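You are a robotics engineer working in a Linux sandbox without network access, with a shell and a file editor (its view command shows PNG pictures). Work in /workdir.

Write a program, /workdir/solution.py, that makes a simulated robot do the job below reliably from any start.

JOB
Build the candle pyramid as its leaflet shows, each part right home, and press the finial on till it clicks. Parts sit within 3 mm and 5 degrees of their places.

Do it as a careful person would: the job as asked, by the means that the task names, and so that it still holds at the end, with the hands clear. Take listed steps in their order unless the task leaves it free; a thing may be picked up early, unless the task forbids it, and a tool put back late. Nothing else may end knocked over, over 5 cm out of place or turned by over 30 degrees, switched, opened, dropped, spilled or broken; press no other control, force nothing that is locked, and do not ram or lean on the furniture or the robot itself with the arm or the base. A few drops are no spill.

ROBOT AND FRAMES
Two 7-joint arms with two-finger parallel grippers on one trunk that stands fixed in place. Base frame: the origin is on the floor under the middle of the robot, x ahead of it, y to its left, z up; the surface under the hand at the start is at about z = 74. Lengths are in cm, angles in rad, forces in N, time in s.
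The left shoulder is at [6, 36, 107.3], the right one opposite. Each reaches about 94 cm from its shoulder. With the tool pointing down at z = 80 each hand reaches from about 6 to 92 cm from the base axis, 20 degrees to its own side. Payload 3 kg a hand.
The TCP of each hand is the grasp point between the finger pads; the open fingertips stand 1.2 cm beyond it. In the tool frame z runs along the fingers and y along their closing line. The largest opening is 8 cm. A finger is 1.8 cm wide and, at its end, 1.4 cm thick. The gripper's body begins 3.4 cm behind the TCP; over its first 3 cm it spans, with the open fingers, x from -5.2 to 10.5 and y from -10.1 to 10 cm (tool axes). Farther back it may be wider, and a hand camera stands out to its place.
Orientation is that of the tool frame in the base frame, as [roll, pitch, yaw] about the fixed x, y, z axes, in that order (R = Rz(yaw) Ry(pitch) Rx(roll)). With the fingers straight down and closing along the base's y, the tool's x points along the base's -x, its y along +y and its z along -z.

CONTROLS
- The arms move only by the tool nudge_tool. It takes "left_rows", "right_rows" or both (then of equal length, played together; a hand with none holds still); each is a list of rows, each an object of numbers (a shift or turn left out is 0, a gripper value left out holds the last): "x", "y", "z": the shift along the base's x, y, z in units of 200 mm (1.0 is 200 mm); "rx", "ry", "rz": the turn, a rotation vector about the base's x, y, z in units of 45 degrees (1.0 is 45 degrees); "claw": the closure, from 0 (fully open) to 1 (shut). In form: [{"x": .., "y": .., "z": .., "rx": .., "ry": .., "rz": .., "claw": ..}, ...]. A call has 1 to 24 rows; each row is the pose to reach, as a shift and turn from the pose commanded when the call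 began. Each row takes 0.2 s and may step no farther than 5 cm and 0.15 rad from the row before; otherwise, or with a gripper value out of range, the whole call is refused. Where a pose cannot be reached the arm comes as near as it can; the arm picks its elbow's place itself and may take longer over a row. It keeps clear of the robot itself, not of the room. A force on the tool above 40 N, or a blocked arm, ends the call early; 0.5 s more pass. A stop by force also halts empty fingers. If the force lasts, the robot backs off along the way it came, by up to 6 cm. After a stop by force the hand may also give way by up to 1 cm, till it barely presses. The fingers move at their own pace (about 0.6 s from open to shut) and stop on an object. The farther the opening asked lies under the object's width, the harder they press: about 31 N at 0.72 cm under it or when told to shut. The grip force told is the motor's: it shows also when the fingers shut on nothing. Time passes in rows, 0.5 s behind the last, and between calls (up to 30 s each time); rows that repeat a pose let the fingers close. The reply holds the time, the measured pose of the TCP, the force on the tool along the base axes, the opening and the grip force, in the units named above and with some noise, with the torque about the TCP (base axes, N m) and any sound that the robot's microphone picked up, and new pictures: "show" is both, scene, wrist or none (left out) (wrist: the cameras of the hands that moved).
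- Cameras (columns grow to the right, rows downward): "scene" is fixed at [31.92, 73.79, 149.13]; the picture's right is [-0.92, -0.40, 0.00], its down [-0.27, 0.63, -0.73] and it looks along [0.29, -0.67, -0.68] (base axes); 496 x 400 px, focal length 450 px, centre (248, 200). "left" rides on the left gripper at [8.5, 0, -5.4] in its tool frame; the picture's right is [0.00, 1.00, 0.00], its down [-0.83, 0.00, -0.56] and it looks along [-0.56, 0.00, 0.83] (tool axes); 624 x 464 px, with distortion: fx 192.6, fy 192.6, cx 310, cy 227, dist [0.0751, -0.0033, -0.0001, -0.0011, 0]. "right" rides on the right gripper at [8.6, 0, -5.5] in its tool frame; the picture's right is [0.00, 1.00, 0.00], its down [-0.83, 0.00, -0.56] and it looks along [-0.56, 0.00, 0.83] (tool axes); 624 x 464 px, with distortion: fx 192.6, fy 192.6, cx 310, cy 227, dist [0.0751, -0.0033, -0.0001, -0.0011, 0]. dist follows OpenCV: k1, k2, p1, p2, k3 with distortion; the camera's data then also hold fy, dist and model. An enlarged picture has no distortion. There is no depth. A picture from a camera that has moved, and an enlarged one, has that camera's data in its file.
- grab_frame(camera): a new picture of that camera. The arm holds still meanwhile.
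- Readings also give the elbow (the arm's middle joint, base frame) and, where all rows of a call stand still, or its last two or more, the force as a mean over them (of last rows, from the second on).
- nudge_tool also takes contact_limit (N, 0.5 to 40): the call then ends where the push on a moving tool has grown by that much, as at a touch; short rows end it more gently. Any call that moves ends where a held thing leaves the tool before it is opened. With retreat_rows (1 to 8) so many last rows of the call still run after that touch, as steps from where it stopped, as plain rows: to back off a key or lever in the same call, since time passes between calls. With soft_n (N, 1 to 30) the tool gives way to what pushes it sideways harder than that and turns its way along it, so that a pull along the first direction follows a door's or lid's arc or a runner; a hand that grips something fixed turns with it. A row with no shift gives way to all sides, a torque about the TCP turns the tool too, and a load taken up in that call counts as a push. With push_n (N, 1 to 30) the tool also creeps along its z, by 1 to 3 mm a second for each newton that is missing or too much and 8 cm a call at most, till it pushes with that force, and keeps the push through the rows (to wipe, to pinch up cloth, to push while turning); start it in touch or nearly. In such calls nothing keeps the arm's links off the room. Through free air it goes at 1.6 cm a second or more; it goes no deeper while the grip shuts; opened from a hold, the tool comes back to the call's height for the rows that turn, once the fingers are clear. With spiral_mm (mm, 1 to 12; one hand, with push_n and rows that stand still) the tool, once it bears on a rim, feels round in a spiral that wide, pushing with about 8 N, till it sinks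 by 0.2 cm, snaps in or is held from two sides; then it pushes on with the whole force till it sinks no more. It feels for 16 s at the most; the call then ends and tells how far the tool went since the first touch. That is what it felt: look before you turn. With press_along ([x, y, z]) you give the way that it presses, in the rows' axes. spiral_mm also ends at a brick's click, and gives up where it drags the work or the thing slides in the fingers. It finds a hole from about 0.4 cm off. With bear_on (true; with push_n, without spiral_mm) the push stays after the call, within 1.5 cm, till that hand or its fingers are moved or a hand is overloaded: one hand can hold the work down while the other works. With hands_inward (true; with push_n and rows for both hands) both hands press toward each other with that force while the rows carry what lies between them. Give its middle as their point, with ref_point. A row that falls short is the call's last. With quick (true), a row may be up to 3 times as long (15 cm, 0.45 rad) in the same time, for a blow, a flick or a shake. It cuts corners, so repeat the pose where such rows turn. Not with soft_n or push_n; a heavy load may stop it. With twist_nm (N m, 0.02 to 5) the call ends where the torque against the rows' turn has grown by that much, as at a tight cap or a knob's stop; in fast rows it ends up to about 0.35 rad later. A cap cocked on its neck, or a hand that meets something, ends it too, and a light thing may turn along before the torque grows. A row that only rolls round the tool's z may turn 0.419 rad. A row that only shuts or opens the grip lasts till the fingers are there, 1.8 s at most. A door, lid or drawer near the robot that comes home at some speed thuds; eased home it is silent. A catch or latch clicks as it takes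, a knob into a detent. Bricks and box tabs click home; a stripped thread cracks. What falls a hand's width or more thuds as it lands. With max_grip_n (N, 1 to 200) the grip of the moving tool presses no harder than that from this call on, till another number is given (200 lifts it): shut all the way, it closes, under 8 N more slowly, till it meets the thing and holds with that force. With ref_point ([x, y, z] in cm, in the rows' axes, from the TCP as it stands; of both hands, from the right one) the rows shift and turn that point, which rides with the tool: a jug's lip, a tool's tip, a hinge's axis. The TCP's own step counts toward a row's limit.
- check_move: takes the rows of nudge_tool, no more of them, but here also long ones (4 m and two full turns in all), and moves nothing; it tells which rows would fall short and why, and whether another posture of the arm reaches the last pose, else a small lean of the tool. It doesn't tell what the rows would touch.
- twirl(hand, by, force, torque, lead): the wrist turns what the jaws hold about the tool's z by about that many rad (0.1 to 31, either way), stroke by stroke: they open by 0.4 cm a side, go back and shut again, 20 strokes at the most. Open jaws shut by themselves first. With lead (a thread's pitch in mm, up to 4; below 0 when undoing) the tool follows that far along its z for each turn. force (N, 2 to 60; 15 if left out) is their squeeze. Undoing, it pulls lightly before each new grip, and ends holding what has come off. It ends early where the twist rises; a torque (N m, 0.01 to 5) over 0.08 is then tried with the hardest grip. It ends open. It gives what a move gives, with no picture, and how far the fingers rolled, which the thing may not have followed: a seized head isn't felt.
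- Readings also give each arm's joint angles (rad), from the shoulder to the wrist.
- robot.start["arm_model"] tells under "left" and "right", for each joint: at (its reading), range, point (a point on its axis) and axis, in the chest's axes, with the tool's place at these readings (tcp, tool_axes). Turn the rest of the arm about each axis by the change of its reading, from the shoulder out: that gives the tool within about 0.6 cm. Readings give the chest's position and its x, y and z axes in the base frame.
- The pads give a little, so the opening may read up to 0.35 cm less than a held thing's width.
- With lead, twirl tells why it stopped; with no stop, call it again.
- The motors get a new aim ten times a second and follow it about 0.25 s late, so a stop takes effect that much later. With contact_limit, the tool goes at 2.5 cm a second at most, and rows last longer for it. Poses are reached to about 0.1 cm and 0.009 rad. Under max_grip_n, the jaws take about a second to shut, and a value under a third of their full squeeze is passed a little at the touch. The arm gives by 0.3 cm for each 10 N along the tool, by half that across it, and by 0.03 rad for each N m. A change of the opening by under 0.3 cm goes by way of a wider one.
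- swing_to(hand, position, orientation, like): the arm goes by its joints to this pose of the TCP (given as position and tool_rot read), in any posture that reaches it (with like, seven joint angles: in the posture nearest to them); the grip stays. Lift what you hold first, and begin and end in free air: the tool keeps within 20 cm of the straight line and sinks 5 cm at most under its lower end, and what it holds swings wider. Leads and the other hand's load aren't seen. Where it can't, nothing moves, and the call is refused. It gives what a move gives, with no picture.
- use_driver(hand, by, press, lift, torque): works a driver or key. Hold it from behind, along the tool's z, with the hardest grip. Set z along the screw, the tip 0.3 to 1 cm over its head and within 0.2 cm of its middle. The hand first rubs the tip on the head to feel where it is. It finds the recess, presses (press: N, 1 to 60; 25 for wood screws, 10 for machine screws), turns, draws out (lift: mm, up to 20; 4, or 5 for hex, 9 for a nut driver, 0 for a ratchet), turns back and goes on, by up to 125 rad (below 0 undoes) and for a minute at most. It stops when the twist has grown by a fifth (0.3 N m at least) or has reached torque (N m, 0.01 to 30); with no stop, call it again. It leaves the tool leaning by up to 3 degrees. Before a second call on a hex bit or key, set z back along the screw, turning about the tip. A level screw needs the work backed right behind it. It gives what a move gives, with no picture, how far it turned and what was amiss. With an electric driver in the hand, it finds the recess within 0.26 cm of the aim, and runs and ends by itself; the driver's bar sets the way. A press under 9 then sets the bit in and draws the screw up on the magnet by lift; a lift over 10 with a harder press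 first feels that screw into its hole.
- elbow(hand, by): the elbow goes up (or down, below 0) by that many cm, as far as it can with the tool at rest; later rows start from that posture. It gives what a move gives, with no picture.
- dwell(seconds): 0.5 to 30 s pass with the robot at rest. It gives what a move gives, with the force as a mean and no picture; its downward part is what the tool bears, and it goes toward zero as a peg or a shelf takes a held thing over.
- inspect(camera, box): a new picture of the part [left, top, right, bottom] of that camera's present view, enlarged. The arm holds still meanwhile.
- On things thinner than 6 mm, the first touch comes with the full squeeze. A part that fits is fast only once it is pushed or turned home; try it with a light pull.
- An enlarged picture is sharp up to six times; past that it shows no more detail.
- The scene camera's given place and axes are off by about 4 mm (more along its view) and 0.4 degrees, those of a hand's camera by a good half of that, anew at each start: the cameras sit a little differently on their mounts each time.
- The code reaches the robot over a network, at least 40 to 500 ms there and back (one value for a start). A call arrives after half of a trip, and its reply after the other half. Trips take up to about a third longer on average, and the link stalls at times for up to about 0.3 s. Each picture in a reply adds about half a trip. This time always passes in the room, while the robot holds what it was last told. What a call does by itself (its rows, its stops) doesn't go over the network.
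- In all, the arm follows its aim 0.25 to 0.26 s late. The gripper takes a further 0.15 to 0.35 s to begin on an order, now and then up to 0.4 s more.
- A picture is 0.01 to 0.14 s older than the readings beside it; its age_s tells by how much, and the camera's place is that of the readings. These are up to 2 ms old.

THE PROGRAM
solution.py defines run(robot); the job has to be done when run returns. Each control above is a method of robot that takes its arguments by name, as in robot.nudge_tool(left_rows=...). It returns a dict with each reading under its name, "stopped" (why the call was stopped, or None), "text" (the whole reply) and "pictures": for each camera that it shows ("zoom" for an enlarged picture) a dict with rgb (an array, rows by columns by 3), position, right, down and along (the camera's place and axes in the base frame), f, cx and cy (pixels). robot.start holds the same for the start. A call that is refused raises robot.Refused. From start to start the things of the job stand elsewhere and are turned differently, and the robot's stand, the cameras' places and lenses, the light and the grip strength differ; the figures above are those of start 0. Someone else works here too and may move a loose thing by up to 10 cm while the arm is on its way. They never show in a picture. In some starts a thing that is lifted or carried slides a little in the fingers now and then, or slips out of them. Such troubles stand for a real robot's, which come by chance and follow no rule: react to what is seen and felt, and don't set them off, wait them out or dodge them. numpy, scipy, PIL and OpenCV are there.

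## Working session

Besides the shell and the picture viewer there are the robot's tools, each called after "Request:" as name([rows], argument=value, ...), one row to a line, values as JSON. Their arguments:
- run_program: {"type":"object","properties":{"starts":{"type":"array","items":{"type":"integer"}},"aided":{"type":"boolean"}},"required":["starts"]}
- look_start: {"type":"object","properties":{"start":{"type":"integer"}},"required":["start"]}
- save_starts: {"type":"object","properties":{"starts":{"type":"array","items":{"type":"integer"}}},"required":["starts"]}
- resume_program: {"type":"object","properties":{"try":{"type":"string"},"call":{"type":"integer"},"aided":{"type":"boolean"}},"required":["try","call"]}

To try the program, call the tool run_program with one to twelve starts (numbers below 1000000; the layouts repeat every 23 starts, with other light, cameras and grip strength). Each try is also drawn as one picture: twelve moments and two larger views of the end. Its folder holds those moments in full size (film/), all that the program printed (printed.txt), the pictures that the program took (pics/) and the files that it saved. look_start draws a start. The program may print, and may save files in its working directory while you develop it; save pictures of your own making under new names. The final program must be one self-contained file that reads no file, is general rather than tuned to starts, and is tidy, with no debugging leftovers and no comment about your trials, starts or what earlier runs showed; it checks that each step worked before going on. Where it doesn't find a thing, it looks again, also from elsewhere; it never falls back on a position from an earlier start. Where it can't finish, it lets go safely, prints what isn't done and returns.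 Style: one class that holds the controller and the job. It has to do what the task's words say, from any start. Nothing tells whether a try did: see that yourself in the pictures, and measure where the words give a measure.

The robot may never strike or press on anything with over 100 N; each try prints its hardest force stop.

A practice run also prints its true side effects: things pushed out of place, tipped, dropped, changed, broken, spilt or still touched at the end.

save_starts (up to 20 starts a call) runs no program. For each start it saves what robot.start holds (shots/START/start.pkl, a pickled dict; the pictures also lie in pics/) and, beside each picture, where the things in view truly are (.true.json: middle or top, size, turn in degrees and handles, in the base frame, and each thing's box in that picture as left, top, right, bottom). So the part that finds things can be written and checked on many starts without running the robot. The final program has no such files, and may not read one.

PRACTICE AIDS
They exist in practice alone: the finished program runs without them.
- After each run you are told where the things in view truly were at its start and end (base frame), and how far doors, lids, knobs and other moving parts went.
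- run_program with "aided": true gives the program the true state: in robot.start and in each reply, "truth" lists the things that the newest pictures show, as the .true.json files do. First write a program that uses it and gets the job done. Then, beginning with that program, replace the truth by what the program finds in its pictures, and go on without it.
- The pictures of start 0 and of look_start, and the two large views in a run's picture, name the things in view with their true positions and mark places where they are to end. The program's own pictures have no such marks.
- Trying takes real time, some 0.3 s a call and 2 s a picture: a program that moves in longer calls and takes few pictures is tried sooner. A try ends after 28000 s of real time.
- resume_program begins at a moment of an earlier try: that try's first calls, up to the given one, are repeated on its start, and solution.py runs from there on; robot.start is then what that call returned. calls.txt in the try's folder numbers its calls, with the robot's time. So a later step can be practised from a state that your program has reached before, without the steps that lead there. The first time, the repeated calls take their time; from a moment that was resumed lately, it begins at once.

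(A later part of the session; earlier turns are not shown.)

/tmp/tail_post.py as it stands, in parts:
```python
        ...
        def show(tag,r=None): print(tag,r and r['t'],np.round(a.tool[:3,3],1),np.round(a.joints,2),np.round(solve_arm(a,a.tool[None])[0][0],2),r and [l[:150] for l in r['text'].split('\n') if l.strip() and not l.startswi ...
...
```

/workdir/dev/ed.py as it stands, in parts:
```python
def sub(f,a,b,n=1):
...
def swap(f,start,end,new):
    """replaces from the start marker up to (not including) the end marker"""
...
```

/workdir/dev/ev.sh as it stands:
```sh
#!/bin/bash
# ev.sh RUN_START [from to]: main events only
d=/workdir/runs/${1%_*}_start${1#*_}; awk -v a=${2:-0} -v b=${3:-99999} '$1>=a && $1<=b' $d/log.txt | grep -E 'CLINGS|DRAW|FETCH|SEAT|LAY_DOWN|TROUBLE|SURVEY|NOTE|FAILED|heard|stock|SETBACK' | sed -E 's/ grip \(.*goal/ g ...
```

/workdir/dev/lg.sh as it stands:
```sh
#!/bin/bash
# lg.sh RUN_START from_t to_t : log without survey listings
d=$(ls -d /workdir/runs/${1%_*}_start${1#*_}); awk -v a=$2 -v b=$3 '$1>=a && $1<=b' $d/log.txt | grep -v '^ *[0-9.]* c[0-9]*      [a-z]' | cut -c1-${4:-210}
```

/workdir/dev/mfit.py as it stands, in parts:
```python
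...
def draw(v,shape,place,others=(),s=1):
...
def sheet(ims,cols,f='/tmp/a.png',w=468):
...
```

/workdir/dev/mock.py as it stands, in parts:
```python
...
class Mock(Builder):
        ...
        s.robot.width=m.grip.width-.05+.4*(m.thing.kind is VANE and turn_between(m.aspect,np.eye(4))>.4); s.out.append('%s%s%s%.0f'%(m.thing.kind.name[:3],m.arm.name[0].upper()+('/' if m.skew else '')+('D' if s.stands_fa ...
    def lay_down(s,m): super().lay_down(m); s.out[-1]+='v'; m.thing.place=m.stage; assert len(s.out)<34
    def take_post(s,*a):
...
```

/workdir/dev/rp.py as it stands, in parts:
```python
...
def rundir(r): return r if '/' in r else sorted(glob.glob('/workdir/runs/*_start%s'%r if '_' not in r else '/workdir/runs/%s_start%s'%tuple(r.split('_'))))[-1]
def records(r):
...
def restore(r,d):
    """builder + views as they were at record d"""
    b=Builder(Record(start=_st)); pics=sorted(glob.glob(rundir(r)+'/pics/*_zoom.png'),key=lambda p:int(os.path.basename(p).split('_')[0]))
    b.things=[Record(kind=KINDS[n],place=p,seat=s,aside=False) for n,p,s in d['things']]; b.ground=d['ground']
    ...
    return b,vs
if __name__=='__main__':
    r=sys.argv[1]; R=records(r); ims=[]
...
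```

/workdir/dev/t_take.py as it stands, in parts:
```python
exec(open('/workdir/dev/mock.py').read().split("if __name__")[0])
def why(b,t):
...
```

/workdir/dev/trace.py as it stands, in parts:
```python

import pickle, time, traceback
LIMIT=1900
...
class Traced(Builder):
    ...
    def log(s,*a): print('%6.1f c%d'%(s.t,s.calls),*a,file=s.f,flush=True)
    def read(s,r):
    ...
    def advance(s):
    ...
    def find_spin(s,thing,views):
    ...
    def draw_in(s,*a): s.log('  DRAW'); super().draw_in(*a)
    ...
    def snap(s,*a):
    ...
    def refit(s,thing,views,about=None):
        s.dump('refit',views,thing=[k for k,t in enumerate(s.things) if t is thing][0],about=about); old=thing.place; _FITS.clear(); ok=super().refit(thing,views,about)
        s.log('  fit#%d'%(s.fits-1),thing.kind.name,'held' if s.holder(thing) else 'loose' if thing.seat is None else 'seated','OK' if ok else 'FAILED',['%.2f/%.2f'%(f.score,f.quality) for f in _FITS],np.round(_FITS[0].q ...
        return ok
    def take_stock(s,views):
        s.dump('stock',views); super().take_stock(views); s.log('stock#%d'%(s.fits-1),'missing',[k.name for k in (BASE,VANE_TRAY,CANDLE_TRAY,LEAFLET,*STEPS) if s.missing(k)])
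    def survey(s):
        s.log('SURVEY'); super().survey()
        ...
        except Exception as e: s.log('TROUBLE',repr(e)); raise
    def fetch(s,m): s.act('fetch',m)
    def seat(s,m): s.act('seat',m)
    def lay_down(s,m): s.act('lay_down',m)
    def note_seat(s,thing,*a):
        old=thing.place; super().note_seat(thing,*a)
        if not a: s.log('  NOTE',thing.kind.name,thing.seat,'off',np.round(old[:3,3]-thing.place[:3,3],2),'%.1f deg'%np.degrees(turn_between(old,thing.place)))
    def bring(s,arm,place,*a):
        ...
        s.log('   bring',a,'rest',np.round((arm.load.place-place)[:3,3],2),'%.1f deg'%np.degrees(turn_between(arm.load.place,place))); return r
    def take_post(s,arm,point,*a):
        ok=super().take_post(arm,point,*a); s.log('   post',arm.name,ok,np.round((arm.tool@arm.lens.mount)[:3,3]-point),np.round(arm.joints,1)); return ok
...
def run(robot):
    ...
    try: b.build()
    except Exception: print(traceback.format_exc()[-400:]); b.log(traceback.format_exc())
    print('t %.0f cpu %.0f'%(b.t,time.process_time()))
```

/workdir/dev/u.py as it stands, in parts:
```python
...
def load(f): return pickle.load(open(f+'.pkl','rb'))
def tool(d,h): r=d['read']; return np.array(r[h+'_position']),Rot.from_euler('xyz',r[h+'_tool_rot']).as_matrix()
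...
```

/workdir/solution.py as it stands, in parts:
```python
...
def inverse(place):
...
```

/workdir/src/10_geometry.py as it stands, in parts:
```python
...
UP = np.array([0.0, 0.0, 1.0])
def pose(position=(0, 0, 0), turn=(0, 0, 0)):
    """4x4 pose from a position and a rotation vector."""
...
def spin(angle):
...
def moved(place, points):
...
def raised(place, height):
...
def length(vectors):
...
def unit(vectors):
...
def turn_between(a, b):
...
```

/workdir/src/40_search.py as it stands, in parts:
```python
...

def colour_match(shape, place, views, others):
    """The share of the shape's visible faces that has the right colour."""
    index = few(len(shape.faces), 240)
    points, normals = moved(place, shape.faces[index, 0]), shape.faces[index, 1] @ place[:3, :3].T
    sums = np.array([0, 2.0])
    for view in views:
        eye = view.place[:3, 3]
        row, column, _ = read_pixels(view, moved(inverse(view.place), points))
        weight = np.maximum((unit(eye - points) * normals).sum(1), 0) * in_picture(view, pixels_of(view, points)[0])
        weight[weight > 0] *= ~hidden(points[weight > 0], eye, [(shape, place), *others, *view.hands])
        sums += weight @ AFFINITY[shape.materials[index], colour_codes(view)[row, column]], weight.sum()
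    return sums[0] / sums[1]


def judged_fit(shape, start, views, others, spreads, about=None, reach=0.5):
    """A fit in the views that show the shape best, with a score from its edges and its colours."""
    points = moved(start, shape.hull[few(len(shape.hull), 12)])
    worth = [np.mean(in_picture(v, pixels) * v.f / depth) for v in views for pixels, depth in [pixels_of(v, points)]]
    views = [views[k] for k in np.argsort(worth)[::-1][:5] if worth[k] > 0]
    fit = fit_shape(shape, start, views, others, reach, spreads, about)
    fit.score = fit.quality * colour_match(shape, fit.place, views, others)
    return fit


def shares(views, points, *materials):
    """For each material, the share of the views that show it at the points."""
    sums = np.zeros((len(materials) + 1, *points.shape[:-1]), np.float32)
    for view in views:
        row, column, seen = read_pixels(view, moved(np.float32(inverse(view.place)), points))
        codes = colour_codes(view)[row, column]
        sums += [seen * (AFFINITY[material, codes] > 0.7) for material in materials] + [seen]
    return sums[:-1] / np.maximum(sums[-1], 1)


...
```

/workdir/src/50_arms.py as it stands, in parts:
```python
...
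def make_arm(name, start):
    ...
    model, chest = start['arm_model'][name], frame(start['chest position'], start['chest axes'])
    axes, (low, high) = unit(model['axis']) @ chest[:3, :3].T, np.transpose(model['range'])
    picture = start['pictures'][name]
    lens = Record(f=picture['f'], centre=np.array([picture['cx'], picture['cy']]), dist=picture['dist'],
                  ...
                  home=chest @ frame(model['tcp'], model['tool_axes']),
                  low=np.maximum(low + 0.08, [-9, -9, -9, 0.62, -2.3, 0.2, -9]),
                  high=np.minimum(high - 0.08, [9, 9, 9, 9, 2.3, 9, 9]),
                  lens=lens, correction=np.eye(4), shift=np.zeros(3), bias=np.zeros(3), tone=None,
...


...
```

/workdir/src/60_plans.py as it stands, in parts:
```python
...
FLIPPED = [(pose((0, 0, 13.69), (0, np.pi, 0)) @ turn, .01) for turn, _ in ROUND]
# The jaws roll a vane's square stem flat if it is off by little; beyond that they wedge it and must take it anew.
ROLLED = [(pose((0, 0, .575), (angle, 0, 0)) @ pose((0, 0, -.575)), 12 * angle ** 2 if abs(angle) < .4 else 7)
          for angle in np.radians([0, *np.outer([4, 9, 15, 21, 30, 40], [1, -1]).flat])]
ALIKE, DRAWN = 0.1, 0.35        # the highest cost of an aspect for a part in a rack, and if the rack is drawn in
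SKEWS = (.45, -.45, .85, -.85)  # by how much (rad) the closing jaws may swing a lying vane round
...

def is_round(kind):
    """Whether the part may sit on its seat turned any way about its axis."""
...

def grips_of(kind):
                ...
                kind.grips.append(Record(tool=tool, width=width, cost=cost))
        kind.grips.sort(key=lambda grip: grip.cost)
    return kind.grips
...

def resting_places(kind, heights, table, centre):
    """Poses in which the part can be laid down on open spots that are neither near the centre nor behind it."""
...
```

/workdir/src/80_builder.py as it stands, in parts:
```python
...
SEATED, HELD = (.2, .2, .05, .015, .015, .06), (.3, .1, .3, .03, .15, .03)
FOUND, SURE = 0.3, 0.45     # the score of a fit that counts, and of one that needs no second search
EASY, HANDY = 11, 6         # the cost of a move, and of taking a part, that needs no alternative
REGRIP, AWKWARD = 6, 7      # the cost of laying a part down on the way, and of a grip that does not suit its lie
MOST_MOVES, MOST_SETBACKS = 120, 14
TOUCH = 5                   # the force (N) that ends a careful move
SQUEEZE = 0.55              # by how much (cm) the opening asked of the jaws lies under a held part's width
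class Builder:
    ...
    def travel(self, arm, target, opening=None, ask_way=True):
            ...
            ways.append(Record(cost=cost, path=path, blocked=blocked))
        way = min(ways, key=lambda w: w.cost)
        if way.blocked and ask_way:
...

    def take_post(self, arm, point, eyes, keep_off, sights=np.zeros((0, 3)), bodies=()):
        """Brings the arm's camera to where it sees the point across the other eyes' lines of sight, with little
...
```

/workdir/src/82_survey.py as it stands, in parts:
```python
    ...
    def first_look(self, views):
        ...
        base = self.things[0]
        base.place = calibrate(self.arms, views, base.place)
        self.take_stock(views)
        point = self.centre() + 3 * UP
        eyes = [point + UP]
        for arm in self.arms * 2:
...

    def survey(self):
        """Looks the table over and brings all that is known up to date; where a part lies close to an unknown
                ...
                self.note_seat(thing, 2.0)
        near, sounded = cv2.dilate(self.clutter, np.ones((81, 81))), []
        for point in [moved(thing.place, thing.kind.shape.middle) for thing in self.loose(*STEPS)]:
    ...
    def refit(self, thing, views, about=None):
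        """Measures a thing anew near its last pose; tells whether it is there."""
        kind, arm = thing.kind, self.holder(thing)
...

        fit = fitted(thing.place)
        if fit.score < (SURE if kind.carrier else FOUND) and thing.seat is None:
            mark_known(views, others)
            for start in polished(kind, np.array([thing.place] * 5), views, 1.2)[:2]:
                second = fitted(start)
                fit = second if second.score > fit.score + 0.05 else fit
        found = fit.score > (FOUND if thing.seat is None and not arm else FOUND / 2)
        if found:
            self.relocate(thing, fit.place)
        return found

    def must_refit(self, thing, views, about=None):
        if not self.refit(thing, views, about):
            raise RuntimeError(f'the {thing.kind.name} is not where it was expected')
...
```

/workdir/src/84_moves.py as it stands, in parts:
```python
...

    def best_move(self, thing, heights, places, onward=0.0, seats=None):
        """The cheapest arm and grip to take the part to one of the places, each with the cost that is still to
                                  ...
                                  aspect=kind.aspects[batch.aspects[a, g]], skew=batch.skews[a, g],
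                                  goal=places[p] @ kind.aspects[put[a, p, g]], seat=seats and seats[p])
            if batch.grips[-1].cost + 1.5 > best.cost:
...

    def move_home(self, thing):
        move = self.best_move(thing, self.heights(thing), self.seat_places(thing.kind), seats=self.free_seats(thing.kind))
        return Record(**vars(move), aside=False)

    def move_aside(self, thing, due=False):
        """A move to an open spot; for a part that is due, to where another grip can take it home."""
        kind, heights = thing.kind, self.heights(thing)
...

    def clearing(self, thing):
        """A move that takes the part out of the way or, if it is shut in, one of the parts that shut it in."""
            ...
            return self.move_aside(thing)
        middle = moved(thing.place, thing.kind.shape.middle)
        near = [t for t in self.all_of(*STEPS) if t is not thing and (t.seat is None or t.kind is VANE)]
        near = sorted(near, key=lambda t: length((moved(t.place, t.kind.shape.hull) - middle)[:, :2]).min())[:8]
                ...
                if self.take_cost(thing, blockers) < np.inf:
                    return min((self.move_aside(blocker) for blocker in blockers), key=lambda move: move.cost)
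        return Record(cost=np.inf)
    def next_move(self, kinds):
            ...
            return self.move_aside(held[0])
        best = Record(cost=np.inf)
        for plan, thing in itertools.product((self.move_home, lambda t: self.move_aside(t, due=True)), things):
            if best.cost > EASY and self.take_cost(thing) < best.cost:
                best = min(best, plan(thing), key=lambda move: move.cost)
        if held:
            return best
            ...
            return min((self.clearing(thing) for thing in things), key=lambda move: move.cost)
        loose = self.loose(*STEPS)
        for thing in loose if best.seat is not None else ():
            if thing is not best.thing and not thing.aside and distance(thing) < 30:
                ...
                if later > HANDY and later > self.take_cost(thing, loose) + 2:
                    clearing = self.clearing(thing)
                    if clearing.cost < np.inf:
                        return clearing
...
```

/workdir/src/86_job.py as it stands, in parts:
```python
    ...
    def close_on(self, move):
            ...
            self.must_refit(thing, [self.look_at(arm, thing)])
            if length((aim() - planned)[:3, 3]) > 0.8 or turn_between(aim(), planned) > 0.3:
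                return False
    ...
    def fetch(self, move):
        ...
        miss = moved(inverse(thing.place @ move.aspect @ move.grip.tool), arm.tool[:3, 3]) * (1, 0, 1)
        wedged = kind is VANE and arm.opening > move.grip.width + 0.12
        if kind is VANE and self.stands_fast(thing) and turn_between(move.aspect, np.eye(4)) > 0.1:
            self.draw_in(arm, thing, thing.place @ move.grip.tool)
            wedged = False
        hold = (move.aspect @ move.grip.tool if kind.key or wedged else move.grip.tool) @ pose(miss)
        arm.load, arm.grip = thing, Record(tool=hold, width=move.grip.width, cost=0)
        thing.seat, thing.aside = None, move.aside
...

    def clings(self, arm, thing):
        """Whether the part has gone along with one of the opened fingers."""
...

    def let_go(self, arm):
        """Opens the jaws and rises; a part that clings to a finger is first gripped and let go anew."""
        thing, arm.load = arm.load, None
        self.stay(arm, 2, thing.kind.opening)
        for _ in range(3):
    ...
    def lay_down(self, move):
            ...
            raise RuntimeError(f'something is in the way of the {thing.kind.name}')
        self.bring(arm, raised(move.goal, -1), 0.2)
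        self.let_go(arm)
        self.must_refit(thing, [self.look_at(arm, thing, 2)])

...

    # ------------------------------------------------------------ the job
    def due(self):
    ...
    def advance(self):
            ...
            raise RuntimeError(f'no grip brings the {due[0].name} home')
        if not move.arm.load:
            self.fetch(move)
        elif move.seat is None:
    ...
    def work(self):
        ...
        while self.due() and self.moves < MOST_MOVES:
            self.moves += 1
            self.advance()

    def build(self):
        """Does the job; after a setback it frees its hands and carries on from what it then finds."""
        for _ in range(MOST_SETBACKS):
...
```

```bash
cd /workdir; cat > dev/pic.py <<'EOF'
"""pic.py RUN call... : the pictures taken at these calls"""
exec(open('/workdir/dev/rp.py').read().split("if __name__")[0])
d=rundir(sys.argv[1]); pics=sorted(glob.glob(d+'/pics/*_zoom.png'),key=lambda p:int(os.path.basename(p).split('_')[0]))
calls=[int(l.split()[0].strip('.:')) for l in open(d+'/calls.txt') if 'inspect' in l]
ims=[]
for c in map(int,sys.argv[2:]):
    k=int(np.argmin(np.abs(np.array(calls)-c))); im=cv2.imread(pics[k]); cv2.putText(im,'c%d'%calls[k],(3,20),0,.7,(0,255,255),2); ims.append(im)
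sheet(ims,min(4,len(ims)) if len(ims)>3 else len(ims),w=400)
EOF
head -5 runs/020_start37/calls.txt | cut -c1-150; export OMP_NUM_THREADS=1; python dev/pic.py 020_37 410 413 416 420
```

```text
1 4.4 s nudge_tool
2 6.2 s swing_to
3 6.5 s inspect
4 9.5 s nudge_tool
5 9.8 s inspect
```

View /tmp/a.png

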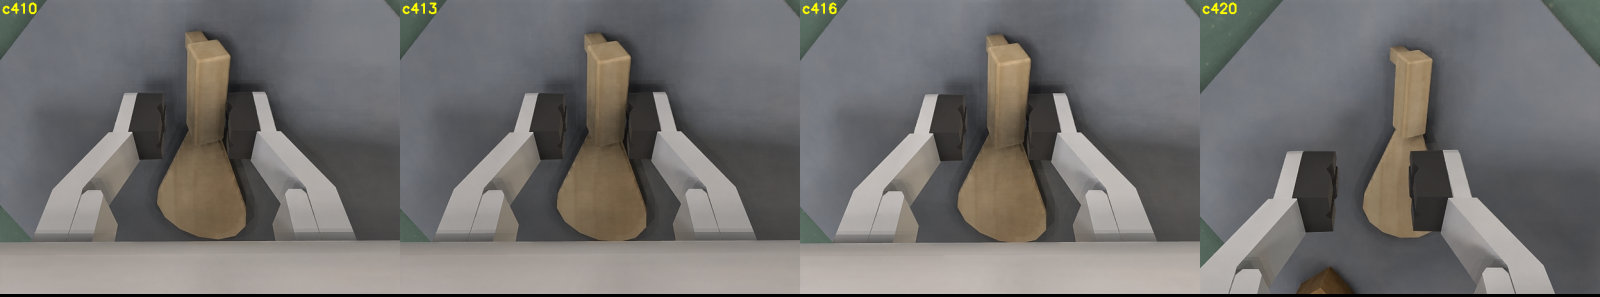

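```bash
cd /workdir; dev/lg.sh 020_39 735 772 180 | grep -v 'travel\|post\|straighten' | tail -12; echo; dev/lg.sh 020_24 820 850 180 | grep -v 'travel\|post\|straighten' | tail -12; echo;  dev/lg.sh 020_36 1068 1087 180 | grep -v 'post\|straighten' | tail -9; echo; dev/lg.sh 020_24 75 114 180 | grep -v 'post\|straighten' | tail -14
```

```text
 760.2 c443   fit#148 vane held OK ['0.28/0.36', '0.28/0.34'] [0.19 0.57] d [ 0.01  0.06 -0.04] [-0.7 -0.7 -0.6] (66.09 5.91 94.14 | -0.2 -4.3 -19.2)
 762.0 c444    bring () rest [-0.02  0.03 -0.01] 0.2 deg
 764.9 c445    cmd r 14 {'contact_limit': 5} (68.80 4.95 94.12 | 153.4 -32.1 177.4) F [1.7, 0.6, 0.6] w 1.07 25.8 TOUCH 11 
 764.9 c445    bring (0.14, inf) rest [0.02 0.01 0.95] 0.2 deg
 767.1 c446    cmd r 8 {'push_n': 8, 'soft_n': 2, 'press_along': [0.039688474999438866, -0.014821791439365416, -0.9991021666777984]} (68.89 4.92 93.96 | 153.1 -32.2 177.5) F [1.5, 
 768.7 c447    cmd r 2 {} (68.91 4.92 93.88 | 153.1 -32.2 177.5) F [-0.1, -0.3, 0.1] w 2.28 0.1
 771.8 c451   spin hub -2.0
 771.8 c451   fit#149 hub seated OK ['0.46/0.63'] [0.86 0.37] d [-0.01 -0.02 -0.  ] [-0.1 -0.  -3. ] (64.50 6.44 90.55 | -2.5 -1.1 38.7)
 771.8 c451   fit#150 vane loose FAILED ['0.01/0.15', '0.10/0.17', '0.10/0.22'] [0.2  0.11] d [0. 0. 0.] [-0. -0. -0.] (66.29 5.76 92.45 | -0.3 -2.7 -21.3)
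 771.8 c451 TROUBLE RuntimeError('the vane is not where it was expected')
 771.8 c451 SETBACK RuntimeError('the vane is not where it was expected')
 771.8 c451 SURVEY

 838.5 c465   spin hub -0.0
 838.5 c465   fit#172 hub seated OK ['0.64/0.70'] [0.74 0.27] d [0.02 0.02 0.01] [-0.  -0.1  0.1] (67.13 9.56 90.56 | 1.9 1.1 -90.4)
 838.5 c465   fit#173 vane held OK ['0.56/0.59'] [0.57 0.63] d [ 0.05 -0.11  0.02] [ 0.1 -0.1 -0.2] (68.80 8.39 94.31 | 3.0 -0.7 -30.7)
 840.5 c466    bring () rest [ 0.05 -0.06  0.08] 0.2 deg
 844.3 c467    bring (0.14, inf) rest [ 0.05 -0.01  0.23] 0.3 deg
 846.3 c468    cmd r 2 {} (70.78 7.39 93.67 | -179.2 4.5 -29.7) F [0.4, -0.8, 0.2] w 2.35 0.2
 849.7 c472   spin hub 120.0
 849.7 c472   fit#174 hub seated OK ['0.44/0.53'] [0.35 0.68] d [ 0.19 -0.08 -0.02] [ -3.   -3.3 119.3] (67.32 9.49 90.55 | 1.1 -2.5 28.9)
 849.7 c472   fit#175 vane loose FAILED ['0.03/0.23', '0.08/0.28', '0.07/0.28'] [0.22 0.24] d [0. 0. 0.] [-0.  0. -0.] (67.30 11.41 92.42 | -1.7 -2.2 89.0)
 849.7 c472 TROUBLE RuntimeError('the vane is not where it was expected')
 849.7 c472 SETBACK RuntimeError('the vane is not where it was expected')
 849.7 c472 SURVEY

1068.0 c641   fit#206 vane loose OK ['0.67/0.69'] [0.6  0.77] d [0.1  0.15 0.02] [-2.6  3.   3. ] (67.04 -2.26 92.45 | 1.0 2.0 46.7)
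1068.0 c641   NOTE vane 3 off [0. 0. 0.] 0.0 deg
1068.0 c641 FETCH vane left cost 5.3 seat 4  grip (1.93 0.00 0.88 | 180.0 -30.0 -0.0) skew 0.00 asp | 9.0 0.0 0.0) goal (65.03 -1.84 92.41 | -1.3 -1.6 103.7) cpu 168
1079.3 c644    travel left (88.34 20.82 84.30 | 156.5 -13.9 9.0) [-0.1  1.1  0.4  1.   0.1  0.7 -3. ] planned [ 0.1  1.1  0.1  1.   0.3  0.7 -3.2]
1079.3 c645   fit#207 vane loose OK ['0.68/0.70'] [0.7] d [-0.08 -0.09 -0.44] [-3.3 -2.3  0.9] (86.18 20.40 75.74 | -35.4 11.2 -2.8)
1083.1 c648   fit#208 vane loose OK ['0.70/0.73'] [0.73] d [-0.06 -0.03 -0.27] [-0.7 -1.9  0.4] (86.12 20.38 75.47 | -36.0 9.3 -2.5)
1086.9 c650    cmd l 11 {'contact_limit': 5} (88.14 20.80 76.50 | 151.8 -17.4 11.5) F [-0.2, 0.7, 0.0] w 2.33 0.1 TOUCH 11 
1086.9 c650 TROUBLE RuntimeError('something is in the way of the vane')
1086.9 c650 SETBACK RuntimeError('something is in the way of the vane')

  81.0 c32   sound [47. 50. 77.]
  87.5 c34    travel left (46.94 49.60 99.95 | -179.9 0.2 -179.7) [-0.4 -0.2  0.1  2.5  0.   0.8 -0.3] planned [-0.4 -0.3  0.1  2.5  0.   0.8 -0.3]
  89.2 c37     cal (0.18 -0.04 -0.05 | -0.2 0.2 0.1) [0. 0. 0.] [-0.1  -0.04 -0.01]
  89.2 c37     cal (-0.04 0.02 0.34 | 0.0 0.1 -0.0) [-0.03 -0.05 -0.  ] [ 0.   -0.03 -0.01]
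  89.2 c37 FETCH turntable left cost 0.0 seat 0  grip (-0.00 0.00 13.90 | 180.0 0.0 180.0) skew 0.00 asp | 0.0 0.0 45.0) goal (67.10 9.60 76.38 | 0.0 0.1 -61.3) cpu 34
  97.8 c38    travel left (63.33 39.31 95.78 | 179.7 0.0 159.5) [-0.2  0.2  0.2  2.1 -0.1  0.8 -0.4] planned [-0.2  0.2  0.1  2.1 -0.   0.8 -0.4]
  97.8 c39   fit#24 turntable loose OK ['0.62/0.64'] [0.64] d [ 0.03  0.02 -0.07] [-0.1  0.2 -0.1] (63.36 39.25 74.87 | -0.1 0.0 -65.5)
 101.7 c42   fit#25 turntable loose OK ['0.63/0.64'] [0.64] d [-0.04 -0.01 -0.  ] [0.  0.2 0.2] (63.32 39.24 74.87 | -0.2 0.2 -65.3)
 108.2 c45    cmd l 2 {} (63.34 39.20 88.76 | -179.9 -0.2 159.6) F [0.0, -0.7, 1.0] w 1.13 26.0
 110.2 c47   fit#26 turntable held OK ['0.61/0.63'] [0.63] d [0.01 0.03 0.02] [-0.   0.  -0.4] (63.37 39.21 78.40 | -0.2 0.1 -65.8)
 110.2 c47 SEAT turntable left cost 0.0 seat 0  grip (0.01 -0.05 13.86 | 180.0 -0.0 -134.6) skew 0.00 asp | 0.0 0.0 0.0) goal (67.10 9.60 76.38 | -0.0 -0.1 118.7) cpu 35
 113.4 c48    cmd l 24 {} (58.80 35.91 105.23 | 179.8 0.6 143.9) F [-1.0, -1.4, 1.3] w 0.66 0.1 stopped in row 9 (left hand): the held thing left the tool; the commanded pose is no
 113.4 c48 TROUBLE RuntimeError('the turntable slipped out of the fingers')
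 113.4 c48 SETBACK RuntimeError('the turntable slipped out of the fingers')
```

```bash
cd /workdir; dev/ev.sh 020_39 660 772 | cut -c1-100;  dev/lg.sh 020_39 712 761 200 | grep -v 'travel\|post\|straighten\|spin\|bring'; export OMP_NUM_THREADS=1; python dev/rp.py 020_39 144 145 148 150 >/dev/null
```

```text
 677.7   NOTE hub 0 off [-0.01  0.03  0.02] 0.2 deg
 677.7 FETCH vane left cost 7.3 seat 2  goal (62.52 7.17 92.29 | 0.1 -0.0 162.1)
 696.4 SEAT vane left cost 1.2 seat 2  goal (62.52 7.17 92.29 | 0.1 -0.0 162.1)
 720.3   NOTE vane 2 off [0. 0. 0.] 0.0 deg
 720.3 FETCH vane right cost 3.0 seat 4  goal (64.79 4.51 92.42 | 1.9 -1.2 -78.1)
 737.8 SEAT vane right cost 1.4 seat 5  goal (66.28 5.85 92.45 | -0.1 -2.2 -18.1)
 771.8   fit#150 vane loose FAILED  (66.29 5.76 92.45 | -0.3 -2.7 -21.3)
 771.8 TROUBLE ('the vane is not where it was expected')
 771.8 SETBACK ('the vane is not where it was expected')
 771.8 SURVEY
 715.8 c415    cmd l 14 {'contact_limit': 5} (60.52 7.80 93.84 | 178.3 25.4 -17.8) F [-1.3, -0.6, 1.1] w 1.16 29.4 TOUCH 14 
 717.2 c416    cmd l 2 {} (60.52 7.80 93.84 | 178.3 25.4 -17.8) F [0.0, 0.1, -0.2] w 2.33 0.0
 720.3 c420   fit#140 hub seated OK ['0.57/0.81'] [0.79 0.85] d [-0.   -0.02  0.03] [-0.7 -1.9 -0.1] (64.45 6.44 90.58 | -2.0 -1.0 41.9)
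 720.3 c420   fit#141 vane loose OK ['0.55/0.60'] [0.64 0.58] d [-0.03  0.07  0.02] [ 3.4 -3.8 -0.1] (62.46 7.16 92.32 | -4.4 4.7 161.5)
 720.3 c420   NOTE vane 2 off [0. 0. 0.] 0.0 deg
 720.3 c420 FETCH vane right cost 3.0 seat 4  grip (2.41 0.00 1.26 | 180.0 -24.0 180.0) skew 0.00 asp | 21.0 0.0 0.0) goal (64.79 4.51 92.42 | 1.9 -1.2 -78.1) cpu 104
 727.5 c422   fit#142 vane loose OK ['0.78/0.82'] [0.82] d [ 0.06  0.09 -0.08] [1.  0.1 0.2] (48.62 -18.37 76.03 | -39.6 11.5 104.4)
 730.9 c425   fit#143 vane loose OK ['0.75/0.77'] [0.77] d [-0.04 -0.04  0.07] [-0.1 -0.5  0. ] (48.57 -18.41 76.10 | -40.1 11.7 104.3)
 736.0 c428    cmd r 2 {} (47.34 -16.06 76.67 | -157.3 -34.3 -85.1) F [0.0, 0.4, -0.6] w 1.56 42.7
 737.8 c430   fit#144 vane held OK ['0.43/0.52', '0.46/0.55'] [0.52] d [ 0.08  0.13 -0.21] [10.4  2.5  4.3] (48.63 -18.28 79.34 | -40.5 1.1 108.4)
 737.8 c430 SEAT vane right cost 1.4 seat 5  grip (2.51 -0.15 0.98 | 153.6 -32.8 -165.6) skew 0.00 asp | 0.0 0.0 0.0) goal (66.28 5.85 92.45 | -0.1 -2.2 -18.1) cpu 105
 755.9 c437   fit#145 vane held OK ['0.31/0.37', '0.31/0.37'] [0.22 0.54] d [-0.1  -0.03  0.02] [-0.4 -1.  -0.5] (66.20 5.86 97.38 | 0.2 -3.4 -18.7)
 755.9 c439   fit#146 hub seated OK ['0.42/0.58'] [0.86 0.32] d [-0.06 -0.01 -0.03] [-0.1 -0.2 -0.3] (64.39 6.43 90.54 | -2.1 -1.1 41.6)
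 760.2 c443   fit#147 hub seated OK ['0.45/0.60'] [0.85 0.35] d [0.12 0.04 0.01] [-0.2 -0.2 -0. ] (64.51 6.47 90.56 | -2.4 -1.1 41.6)
 760.2 c443   fit#148 vane held OK ['0.28/0.36', '0.28/0.34'] [0.19 0.57] d [ 0.01  0.06 -0.04] [-0.7 -0.7 -0.6] (66.09 5.91 94.14 | -0.2 -4.3 -19.2)
```

View /tmp/a.png

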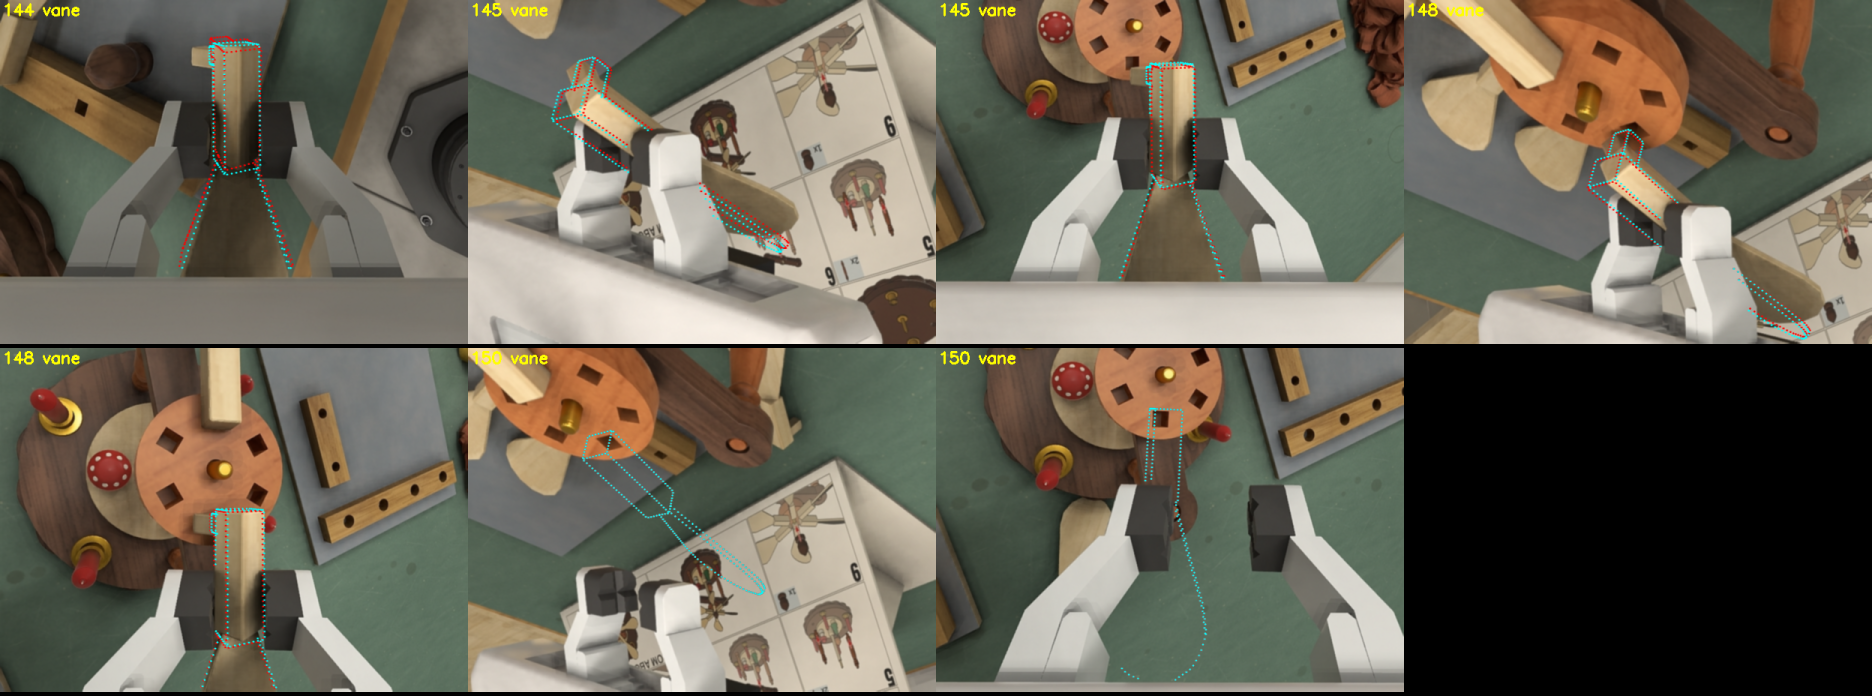

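```bash
cd /workdir; cat > /tmp/e.py <<'EOF'
exec(open('/workdir/dev/ed.py').read())
# B: views and colours of what lies in the pictures
swap('40_search.py','def colour_match(','def shares(','''def colour_match(shape, place, views, others):
    """The share of the shape's visible faces that has the right colour, and how much of them is visible."""
    index = few(len(shape.faces), 4000)
    points = moved(place, shape.faces[index, 0])
    index = index[np.any([in_picture(view, pixels_of(view, points)[0]) for view in views], 0)][:240]
    points, normals = moved(place, shape.faces[index, 0]), shape.faces[index, 1] @ place[:3, :3].T
    sums = np.array([0, 2.0])
    for view in views:
        eye = view.place[:3, 3]
        row, column, _ = read_pixels(view, moved(inverse(view.place), points))
        weight = np.maximum((unit(eye - points) * normals).sum(1), 0) * in_picture(view, pixels_of(view, points)[0])
        weight[weight > 0] *= ~hidden(points[weight > 0], eye, [(shape, place), *others, *view.hands])
        sums += weight @ AFFINITY[shape.materials[index], colour_codes(view)[row, column]], weight.sum()
    return sums[0] / sums[1], sums[1] / 60


def judged_fit(shape, start, views, others, spreads, about=None, reach=0.5):
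    """A fit in the views that show the shape best, with a score from its edges and its colours."""
    def worth(view):
        pixels, depth = pixels_of(view, points)
        shown = in_picture(view, pixels) & ~hidden(points, view.place[:3, 3], [*others, *view.hands])
        return np.mean(shown * view.f / depth)

    points = moved(start, shape.faces[few(len(shape.faces), 16), 0])
    views = sorted(views, key=worth)[-5:] if len(views) > 5 else views
    fit = fit_shape(shape, start, views, others, reach, spreads, about)
    colour, fit.shown = colour_match(shape, fit.place, views, others)
    fit.score = fit.quality * colour
    return fit


''')
# F
sub('50_arms.py','''    axes, (low, high) = unit(model['axis']) @ chest[:3, :3].T, np.transpose(model['range'])''','''    axes, (low, high) = unit(model['axis']) @ chest[:3, :3].T, np.transpose(model['range'])
    margins = np.array([.08, .08, .08, .08, .08, .08, .25])''')
sub('50_arms.py','low + 0.08','low + margins'); sub('50_arms.py','high - 0.08','high - margins')
# C
swap('60_plans.py','# The jaws roll a vane','ALIKE, DRAWN','''# The jaws roll a vane's square stem flat if it is off by little; beyond that they may wedge it or roll it over.
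STEM = pose((0, 0, .575))
ROLLED = [(STEM @ pose(turn=(angle, 0, 0)) @ inverse(STEM), 20 * angle ** 2 if abs(angle) < .4 else 7)
          for angle in np.radians([0, *np.outer([4, 9, 15, 21, 30, 40], [1, -1]).flat])]
''')
sub('60_plans.py','''def resting_places(''','''def is_wedged(arm):
    """Whether the jaws hold a vane's stem by its edges."""
    return arm.load.kind is VANE and arm.opening > VANE.holds[0][2] + 0.12


def rolls_in_jaws(arm):
    """The poses into which the jaws may have rolled the vane that they hold."""
    _, y, z = arm.tool[:3, 1] @ arm.load.place[:3, :3]
    angles = wrapped(np.arctan2(z, y) + np.pi / 4 * is_wedged(arm), np.pi / 2) + np.array([0, -np.pi / 2, np.pi / 2])
    return [arm.load.place @ STEM @ pose(turn=(angle, 0, 0)) @ inverse(STEM) for angle in angles]


def resting_places(''')
swap('82_survey.py','''        fit = fitted(thing.place)
''','''    def must_refit(''','''        fit = fitted(thing.place)
        if fit.score < (SURE if kind.carrier else FOUND) and thing.seat is None:
            mark_known(views, others)
            starts = polished(kind, np.array([thing.place] * 5), views, 1.2)[:2]
            for start in (rolls_in_jaws(arm) if arm and kind is VANE else []) + starts:
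                second = fitted(start)
                fit = second if second.score > fit.score + 0.05 else fit
        if fit.score > (FOUND if thing.seat is None and not arm else FOUND / 2):
            self.relocate(thing, fit.place)
            return True
        return thing.seat is not None and fit.shown < HIDDEN

''')
sub('82_survey.py','''"""Measures a thing anew near its last pose; tells whether it is there."""''','''"""Measures a thing anew near its last pose; tells whether it is there, as a seated one is while hidden."""''')
sub('80_builder.py','''FOUND, SURE = 0.3, 0.45     # the score of a fit that counts, and of one that needs no second search
''','''FOUND, SURE = 0.3, 0.55     # the score of a fit that counts, and of one that needs no second search
HIDDEN = 0.3                # the share of one full view below which a thing counts as hidden
''')
sub('80_builder.py','''REGRIP, AWKWARD = 6, 7      # the cost of laying a part down on the way, and of a grip that does not suit its lie
''','''REGRIP, AWKWARD = 6, 7      # the cost of laying a part down on the way, and of a grip that does not suit its lie
TURNING = 2.5               # the cost of turning the turntable
''')
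# H: views from the side
sub('80_builder.py','''    def take_post(self''','''    def side_views(self, height, radius):
        """Pictures from four sides of the ball at that height over the base."""
        point = self.centre() + height * UP
        views, eyes = [], [point + UP]
        for arm in self.arms * 2:
            self.take_post(arm, point, eyes, self.balls(self.other(arm)))
            views.append(self.snap(arm, point, radius))
            eyes.append(views[-1].place[:3, 3])
        return views

    def take_post(self''')
swap('82_survey.py','''        point = self.centre() + 3 * UP
''','''        base.place = calibrate(self.arms, views, base.place)
        self.ground''','''        views += self.side_views(3, 11)
''')
swap('82_survey.py','''    def survey(self):''','''        near, sounded =''','''    def review(self, things, views):
        """Measures the things anew, forgets those that are gone and notes which parts sit home."""
        for thing in things:
            if not self.refit(thing, views):
                self.forget(thing)
            elif thing.kind.carrier:
                self.note_seat(thing, 1 if thing.seat is None else 2)

    def survey(self):
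        """Looks the table over and brings all that is known up to date; where a part lies close to an unknown
        thing, it also takes that thing's heights."""
        views = self.overview()
        if not self.calibrated:
            self.first_look(views)
        self.find_base(views)
        if self.riders(self.all_of(BASE)[0]):
            views += self.side_views(9, 12)
        self.review([thing for thing in self.in_order()[1:] if not self.holder(thing)], views)
        self.take_stock(views)
        for thing in self.in_order():
            if thing.kind.carrier and thing.seat is None and not self.holder(thing):
                self.note_seat(thing)
''')
# G: turning
swap('84_moves.py','''    def move_home(''','''    def move_aside(''','''    def move_home(self, thing):
        kind, arm = thing.kind, self.holder(thing)
        places = [] if arm and is_wedged(arm) else self.seat_places(kind)
        return Record(**vars(self.best_move(thing, self.heights(thing), places, seats=self.free_seats(kind))), aside=False)

''')
sub('84_moves.py','''goal=places[p] @ kind.aspects[put[a, p, g]], seat=seats and seats[p])''','''rest=places[p], goal=places[p] @ kind.aspects[put[a, p, g]], seat=seats and seats[p])''')
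swap('84_moves.py','''    def clearing(''','''        middle = moved(thing.place, thing.kind.shape.middle)
        near =''','''    def move_on(self, things):
        """The cheapest move that brings one of the parts home or, if that is hard, to where it is gripped anew."""
        best = Record(cost=np.inf)
        for plan, thing in itertools.product((self.move_home, lambda t: self.move_aside(t, due=True)), things):
            if best.cost > EASY and self.take_cost(thing) < best.cost:
                best = min(best, plan(thing), key=cost_of)
        return best

    def turning(self, figures):
        """The turn of the turntable that best helps one of the figures home."""
        thing, grip, best = self.all_of(TURNTABLE)[0], grips_of(TURNTABLE)[0], Record(cost=np.inf)
        start, room = thing.place, self.room(thing)
        for angle in np.radians([45, -45, 90, -90, 135, -135]):
            self.relocate(thing, start @ spin(angle))
            onward = self.move_on(figures).cost + TURNING + 0.2 * abs(angle)
            self.relocate(thing, start)
            tools = np.array([start @ spin(a) @ TURNTABLE.aspects @ grip.tool for a in np.linspace(0, angle, 6)])
            costs = onward + reach_costs(self.arms, room, tools, TURNTABLE.opening).max(1)
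            a, k = np.unravel_index(costs.argmin(), costs.shape)
            best = min(best, Record(cost=costs[a, k], thing=thing, arm=self.arms[a], grip=grip, skew=0.0, angle=angle,
                                    aspect=TURNTABLE.aspects[k]), key=cost_of)
        return best

    def clearing(self, thing):
        """A move that takes away one of the parts that shut this one in."""
        if self.take_cost(thing) < np.inf:
            return Record(cost=np.inf)
''')
sub('84_moves.py','''min((self.move_aside(blocker) for blocker in blockers), key=lambda move: move.cost)''','''min(map(self.move_aside, blockers), key=cost_of)''')
swap('84_moves.py','''        best = Record(cost=np.inf)
        for plan, thing in itertools.product((self.move_home, lambda t: self.move_aside(t, due=True)), things):
            if best.cost > EASY and self.take_cost(thing) < best.cost:
                best = min(best, plan(thing), key=lambda move: move.cost)
''','''        loose = self.loose(*STEPS)
''','''        best = self.move_on(things)
        if held:
            return best
        if best.cost > HANDY and kinds[0].number == TREE.number:
            turning = self.turning(things)
            if turning.cost < best.cost:
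                return turning
        if best.cost == np.inf:
            return min(map(self.clearing, things), key=cost_of)
''')
sub('84_moves.py','''                    clearing = self.clearing(thing)
''','''                    clearing = min(self.move_aside(thing), self.clearing(thing), key=cost_of)
''')
sub('80_builder.py','key=lambda w: w.cost','key=cost_of')
sub('60_plans.py','kind.grips.sort(key=lambda grip: grip.cost)','kind.grips.sort(key=cost_of)')
sub('60_plans.py','''def is_round(kind):''','''def cost_of(choice):
    return choice.cost


def is_round(kind):''')
# job
sub('86_job.py','> 0.8 or turn_between(aim(), planned) > 0.3','> 0.45 or turn_between(aim(), planned) > 0.3')
swap('86_job.py','''        wedged = kind is VANE and arm.opening''','''        arm.load, arm.grip = thing''','''        if kind is VANE and self.stands_fast(thing) and turn_between(move.aspect, np.eye(4)) > 0.1:
            self.draw_in(arm, thing, thing.place @ move.grip.tool)
        hold = (move.aspect @ move.grip.tool if kind.key else move.grip.tool) @ pose(miss)
''')
sub('86_job.py','''    def clings(self''','''    def turn(self, move):
        """Turns the turntable by its shaft."""
        arm, thing = move.arm, move.thing
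        if self.close_on(move):
            places = np.array([thing.place @ spin(angle) for angle in np.linspace(0, move.angle, 24)])
            self.follow(arm, places @ inverse(thing.place) @ arm.tool)
            self.relocate(thing, places[-1])
            self.stay(arm, 2, thing.kind.opening)
            self.feel(arm, raised(arm.tool, 6))
            self.must_refit(thing, [self.look_at(arm, thing)])

    def clings(self''')
sub('86_job.py','''        self.bring(arm, raised(move.goal, -1), 0.2)
        self.let_go(arm)
''','''        self.bring(arm, raised(move.goal, -1), 0.2)
        self.let_go(arm, move.rest if thing.kind is VANE else thing.place)
''')
sub('86_job.py','''    def let_go(self, arm):
        """Opens the jaws and rises; a part that clings to a finger is first gripped and let go anew."""
        thing, arm.load = arm.load, None
''','''    def let_go(self, arm, place):
        """Leaves the part at the place and rises; if it clings to a finger, it is first gripped and let go anew."""
        thing, arm.load = arm.load, None
        thing.place = place
''')
swap('86_job.py','''        self.let_go(arm)
        views = self.snap_both(moved(goal''','''    # ------------------------------------------------------------ the job''','''        self.let_go(arm, thing.place)
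        views = self.snap_both(moved(goal, kind.shape.middle), max(kind.shape.radius + 2, 8 * bool(carrier.kind.key)))
        thing.seat = move.seat
        self.must_refit(carrier, views, goal)
        self.relocate(thing, seated_pose(kind, carrier.place @ seat, thing.place))
        if kind.key:
            self.find_spin(thing, views)
        thing.seat = None
        self.must_refit(thing, views)
        self.note_seat(thing)
        if thing.seat is None:
            self.review([carrier, thing], views + self.side_views(goal[2, 3] - self.ground + 1, 9))

''')
sub('86_job.py','''        if not move.arm.load:
            self.fetch(move)''','''        if hasattr(move, 'angle'):
            self.turn(move)
        elif not move.arm.load:
            self.fetch(move)''')
sub('86_job.py','''            self.moves += 1
            self.advance()
''','''            self.moves += 1
            self.advance()
            if not self.due():
                self.review([thing for thing in self.in_order() if thing.seat is not None], self.side_views(9, 12))
''')
EOF
python /tmp/e.py && python - <<'EOF'
f='/workdir/dev/mock.py'; s=open(f).read()
s=s.replace("super().lay_down(m); s.out[-1]+='v'; m.thing.place=m.stage;","super().lay_down(m); s.out[-1]+='v'; m.thing.place=m.rest;")
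s=s.replace("    def take_post(s","    def turn(s,m): s.out.append('TURN%s%.0f(%.0f)'%(m.arm.name[0].upper(),np.degrees(m.angle),m.cost)); s.robot.width=1.15; super().turn(m); assert len(s.out)<34\n    def side_views(s,*a): return []\n    def take_post(s")
a=s.index("    def best_move"); b=s.index("    def survey"); s=s[:a]+s[b:]
s=s.replace("    def fetch(s,m):\n","    def fetch(s,m):\n        assert len(s.out)<34\n")
open(f,'w').write(s)
f='/workdir/dev/trace.py'; s=open(f).read()
s=s.replace("    def fetch(s,m):","    def turn(s,m): s.log('TURN',m.arm.name,'%.0f cost %.1f'%(np.degrees(m.angle),m.cost)); super().turn(m)\n    def review(s,*a): s.log('REVIEW'); super().review(*a)\n    def fetch(s,m):")
s=s.replace("np.round(_FITS[0].qualities,2),","np.round(_FITS[0].qualities,2),'sh %.1f'%_FITS[0].shown,")
s=s.replace("import pickle, time, traceback","import pickle, time, traceback, warnings\nwarnings.filterwarnings('ignore',message='Gimbal')")
s=s.replace("if not a: s.log('  NOTE'","if not a or thing.seat is None and was is not None: s.log('  NOTE'").replace("old=thing.place; super().note_seat(thing,*a)","old=thing.place; was=thing.seat; super().note_seat(thing,*a)\n        if was is None and thing.seat is None and length((old[:3,3]-s.centre())[:2])>12: return")
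s=s.replace("except Exception: print(traceback.format_exc()[-400:]);","except SystemError: print('TIME LIMIT')\n    except Exception: print(traceback.format_exc()[-400:]);")
open(f,'w').write(s)
EOF
sed -i 's/CLINGS|DRAW|/TURN|REVIEW|CLINGS|DRAW|/' dev/ev.sh; cut -c1-200 /tmp/t1.txt /tmp/t2.txt | grep -v built | grep -v '^[023478] \|^9 '; pkill -f mock.py; export OMP_NUM_THREADS=1; (timeout 300 python dev/mock.py 7 > /tmp/t1.txt 2>&1 &); python dev/rp.py 020_39 144 145 >/tmp/t3.txt; cat /tmp/t3.txt; python dev/rp.py 020_38 139;  python dev/rp.py 020_37 139
```

```text
Setback: no grip brings the vane home
144 vane True (48.55 -18.41 79.55 | -40.0 11.8 104.1) (48.63 -18.28 79.34 | -40.5 1.1 108.4)
145 vane True (66.30 5.89 97.36 | 0.3 -2.4 -18.1) (66.24 5.82 97.04 | -24.4 -2.6 -18.9)
139 turntable True (65.92 -0.04 76.38 | -0.0 0.2 -155.0) (65.89 -0.03 76.38 | -0.1 0.1 -155.0)
139 turntable True (66.04 4.99 76.47 | 0.0 0.0 -105.7) (66.05 5.01 76.49 | 0.0 0.2 -105.7)
```

```bash
cd /workdir; cat > /tmp/t.py <<'EOF'
exec(open('/workdir/dev/rp.py').read().split("if __name__")[0])
R=records('020_39'); ims=[]
for n in 144,145:
    d=R[n]; b,vs=restore('020_39',d); t=b.things[d['thing']]; a=b.holder(t); print(a.opening,show(inverse(t.place)@a.tool))
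    for s in rolls_in_jaws(a):
        f=judged_fit(VANE.shape,s,vs,b.bodies(t),HELD,a.tool); print('  ',show(inverse(s)@a.tool),show(inverse(f.place)@a.tool),'%.2f'%f.score,np.round(f.qualities,2))
        ims.append(draw(vs[0],[(VANE.shape,f.place)],1,b.bodies(t)))
sheet(ims,3)
EOF
export OMP_NUM_THREADS=1; python /tmp/t.py; cat /tmp/t1.txt
```

```text
1.56 (2.41 -0.25 1.22 | 157.2 -22.3 -170.9)
   (2.41 -0.49 1.07 | 132.4 -16.7 -162.5) (2.47 -0.56 1.13 | 128.2 -23.8 -153.6) 0.44 [0.54]
   (2.41 -0.49 0.08 | 47.6 16.7 -162.5) (2.36 -0.52 -0.09 | 47.8 18.4 -162.2) 0.19 [0.26]
   (2.41 0.49 1.07 | -132.4 -16.7 162.5) (2.47 0.57 1.15 | -129.8 -23.8 153.5) 0.27 [0.34]
1.55 (2.51 -0.15 0.98 | 153.6 -32.8 -165.6)
   (2.51 -0.30 0.88 | 129.0 -24.6 -153.5) (2.57 -0.57 1.15 | 127.4 -23.7 -152.1) 0.42 [0.29 0.63]
   (2.51 -0.31 0.28 | 50.7 23.9 -152.9) (2.67 -0.25 0.33 | 51.4 25.0 -152.4) 0.20 [0.26 0.3 ]
   (2.51 0.31 0.87 | -129.3 -23.9 152.9) (2.61 0.27 0.83 | -128.5 -24.9 152.4) 0.21 [0.21 0.36]
```

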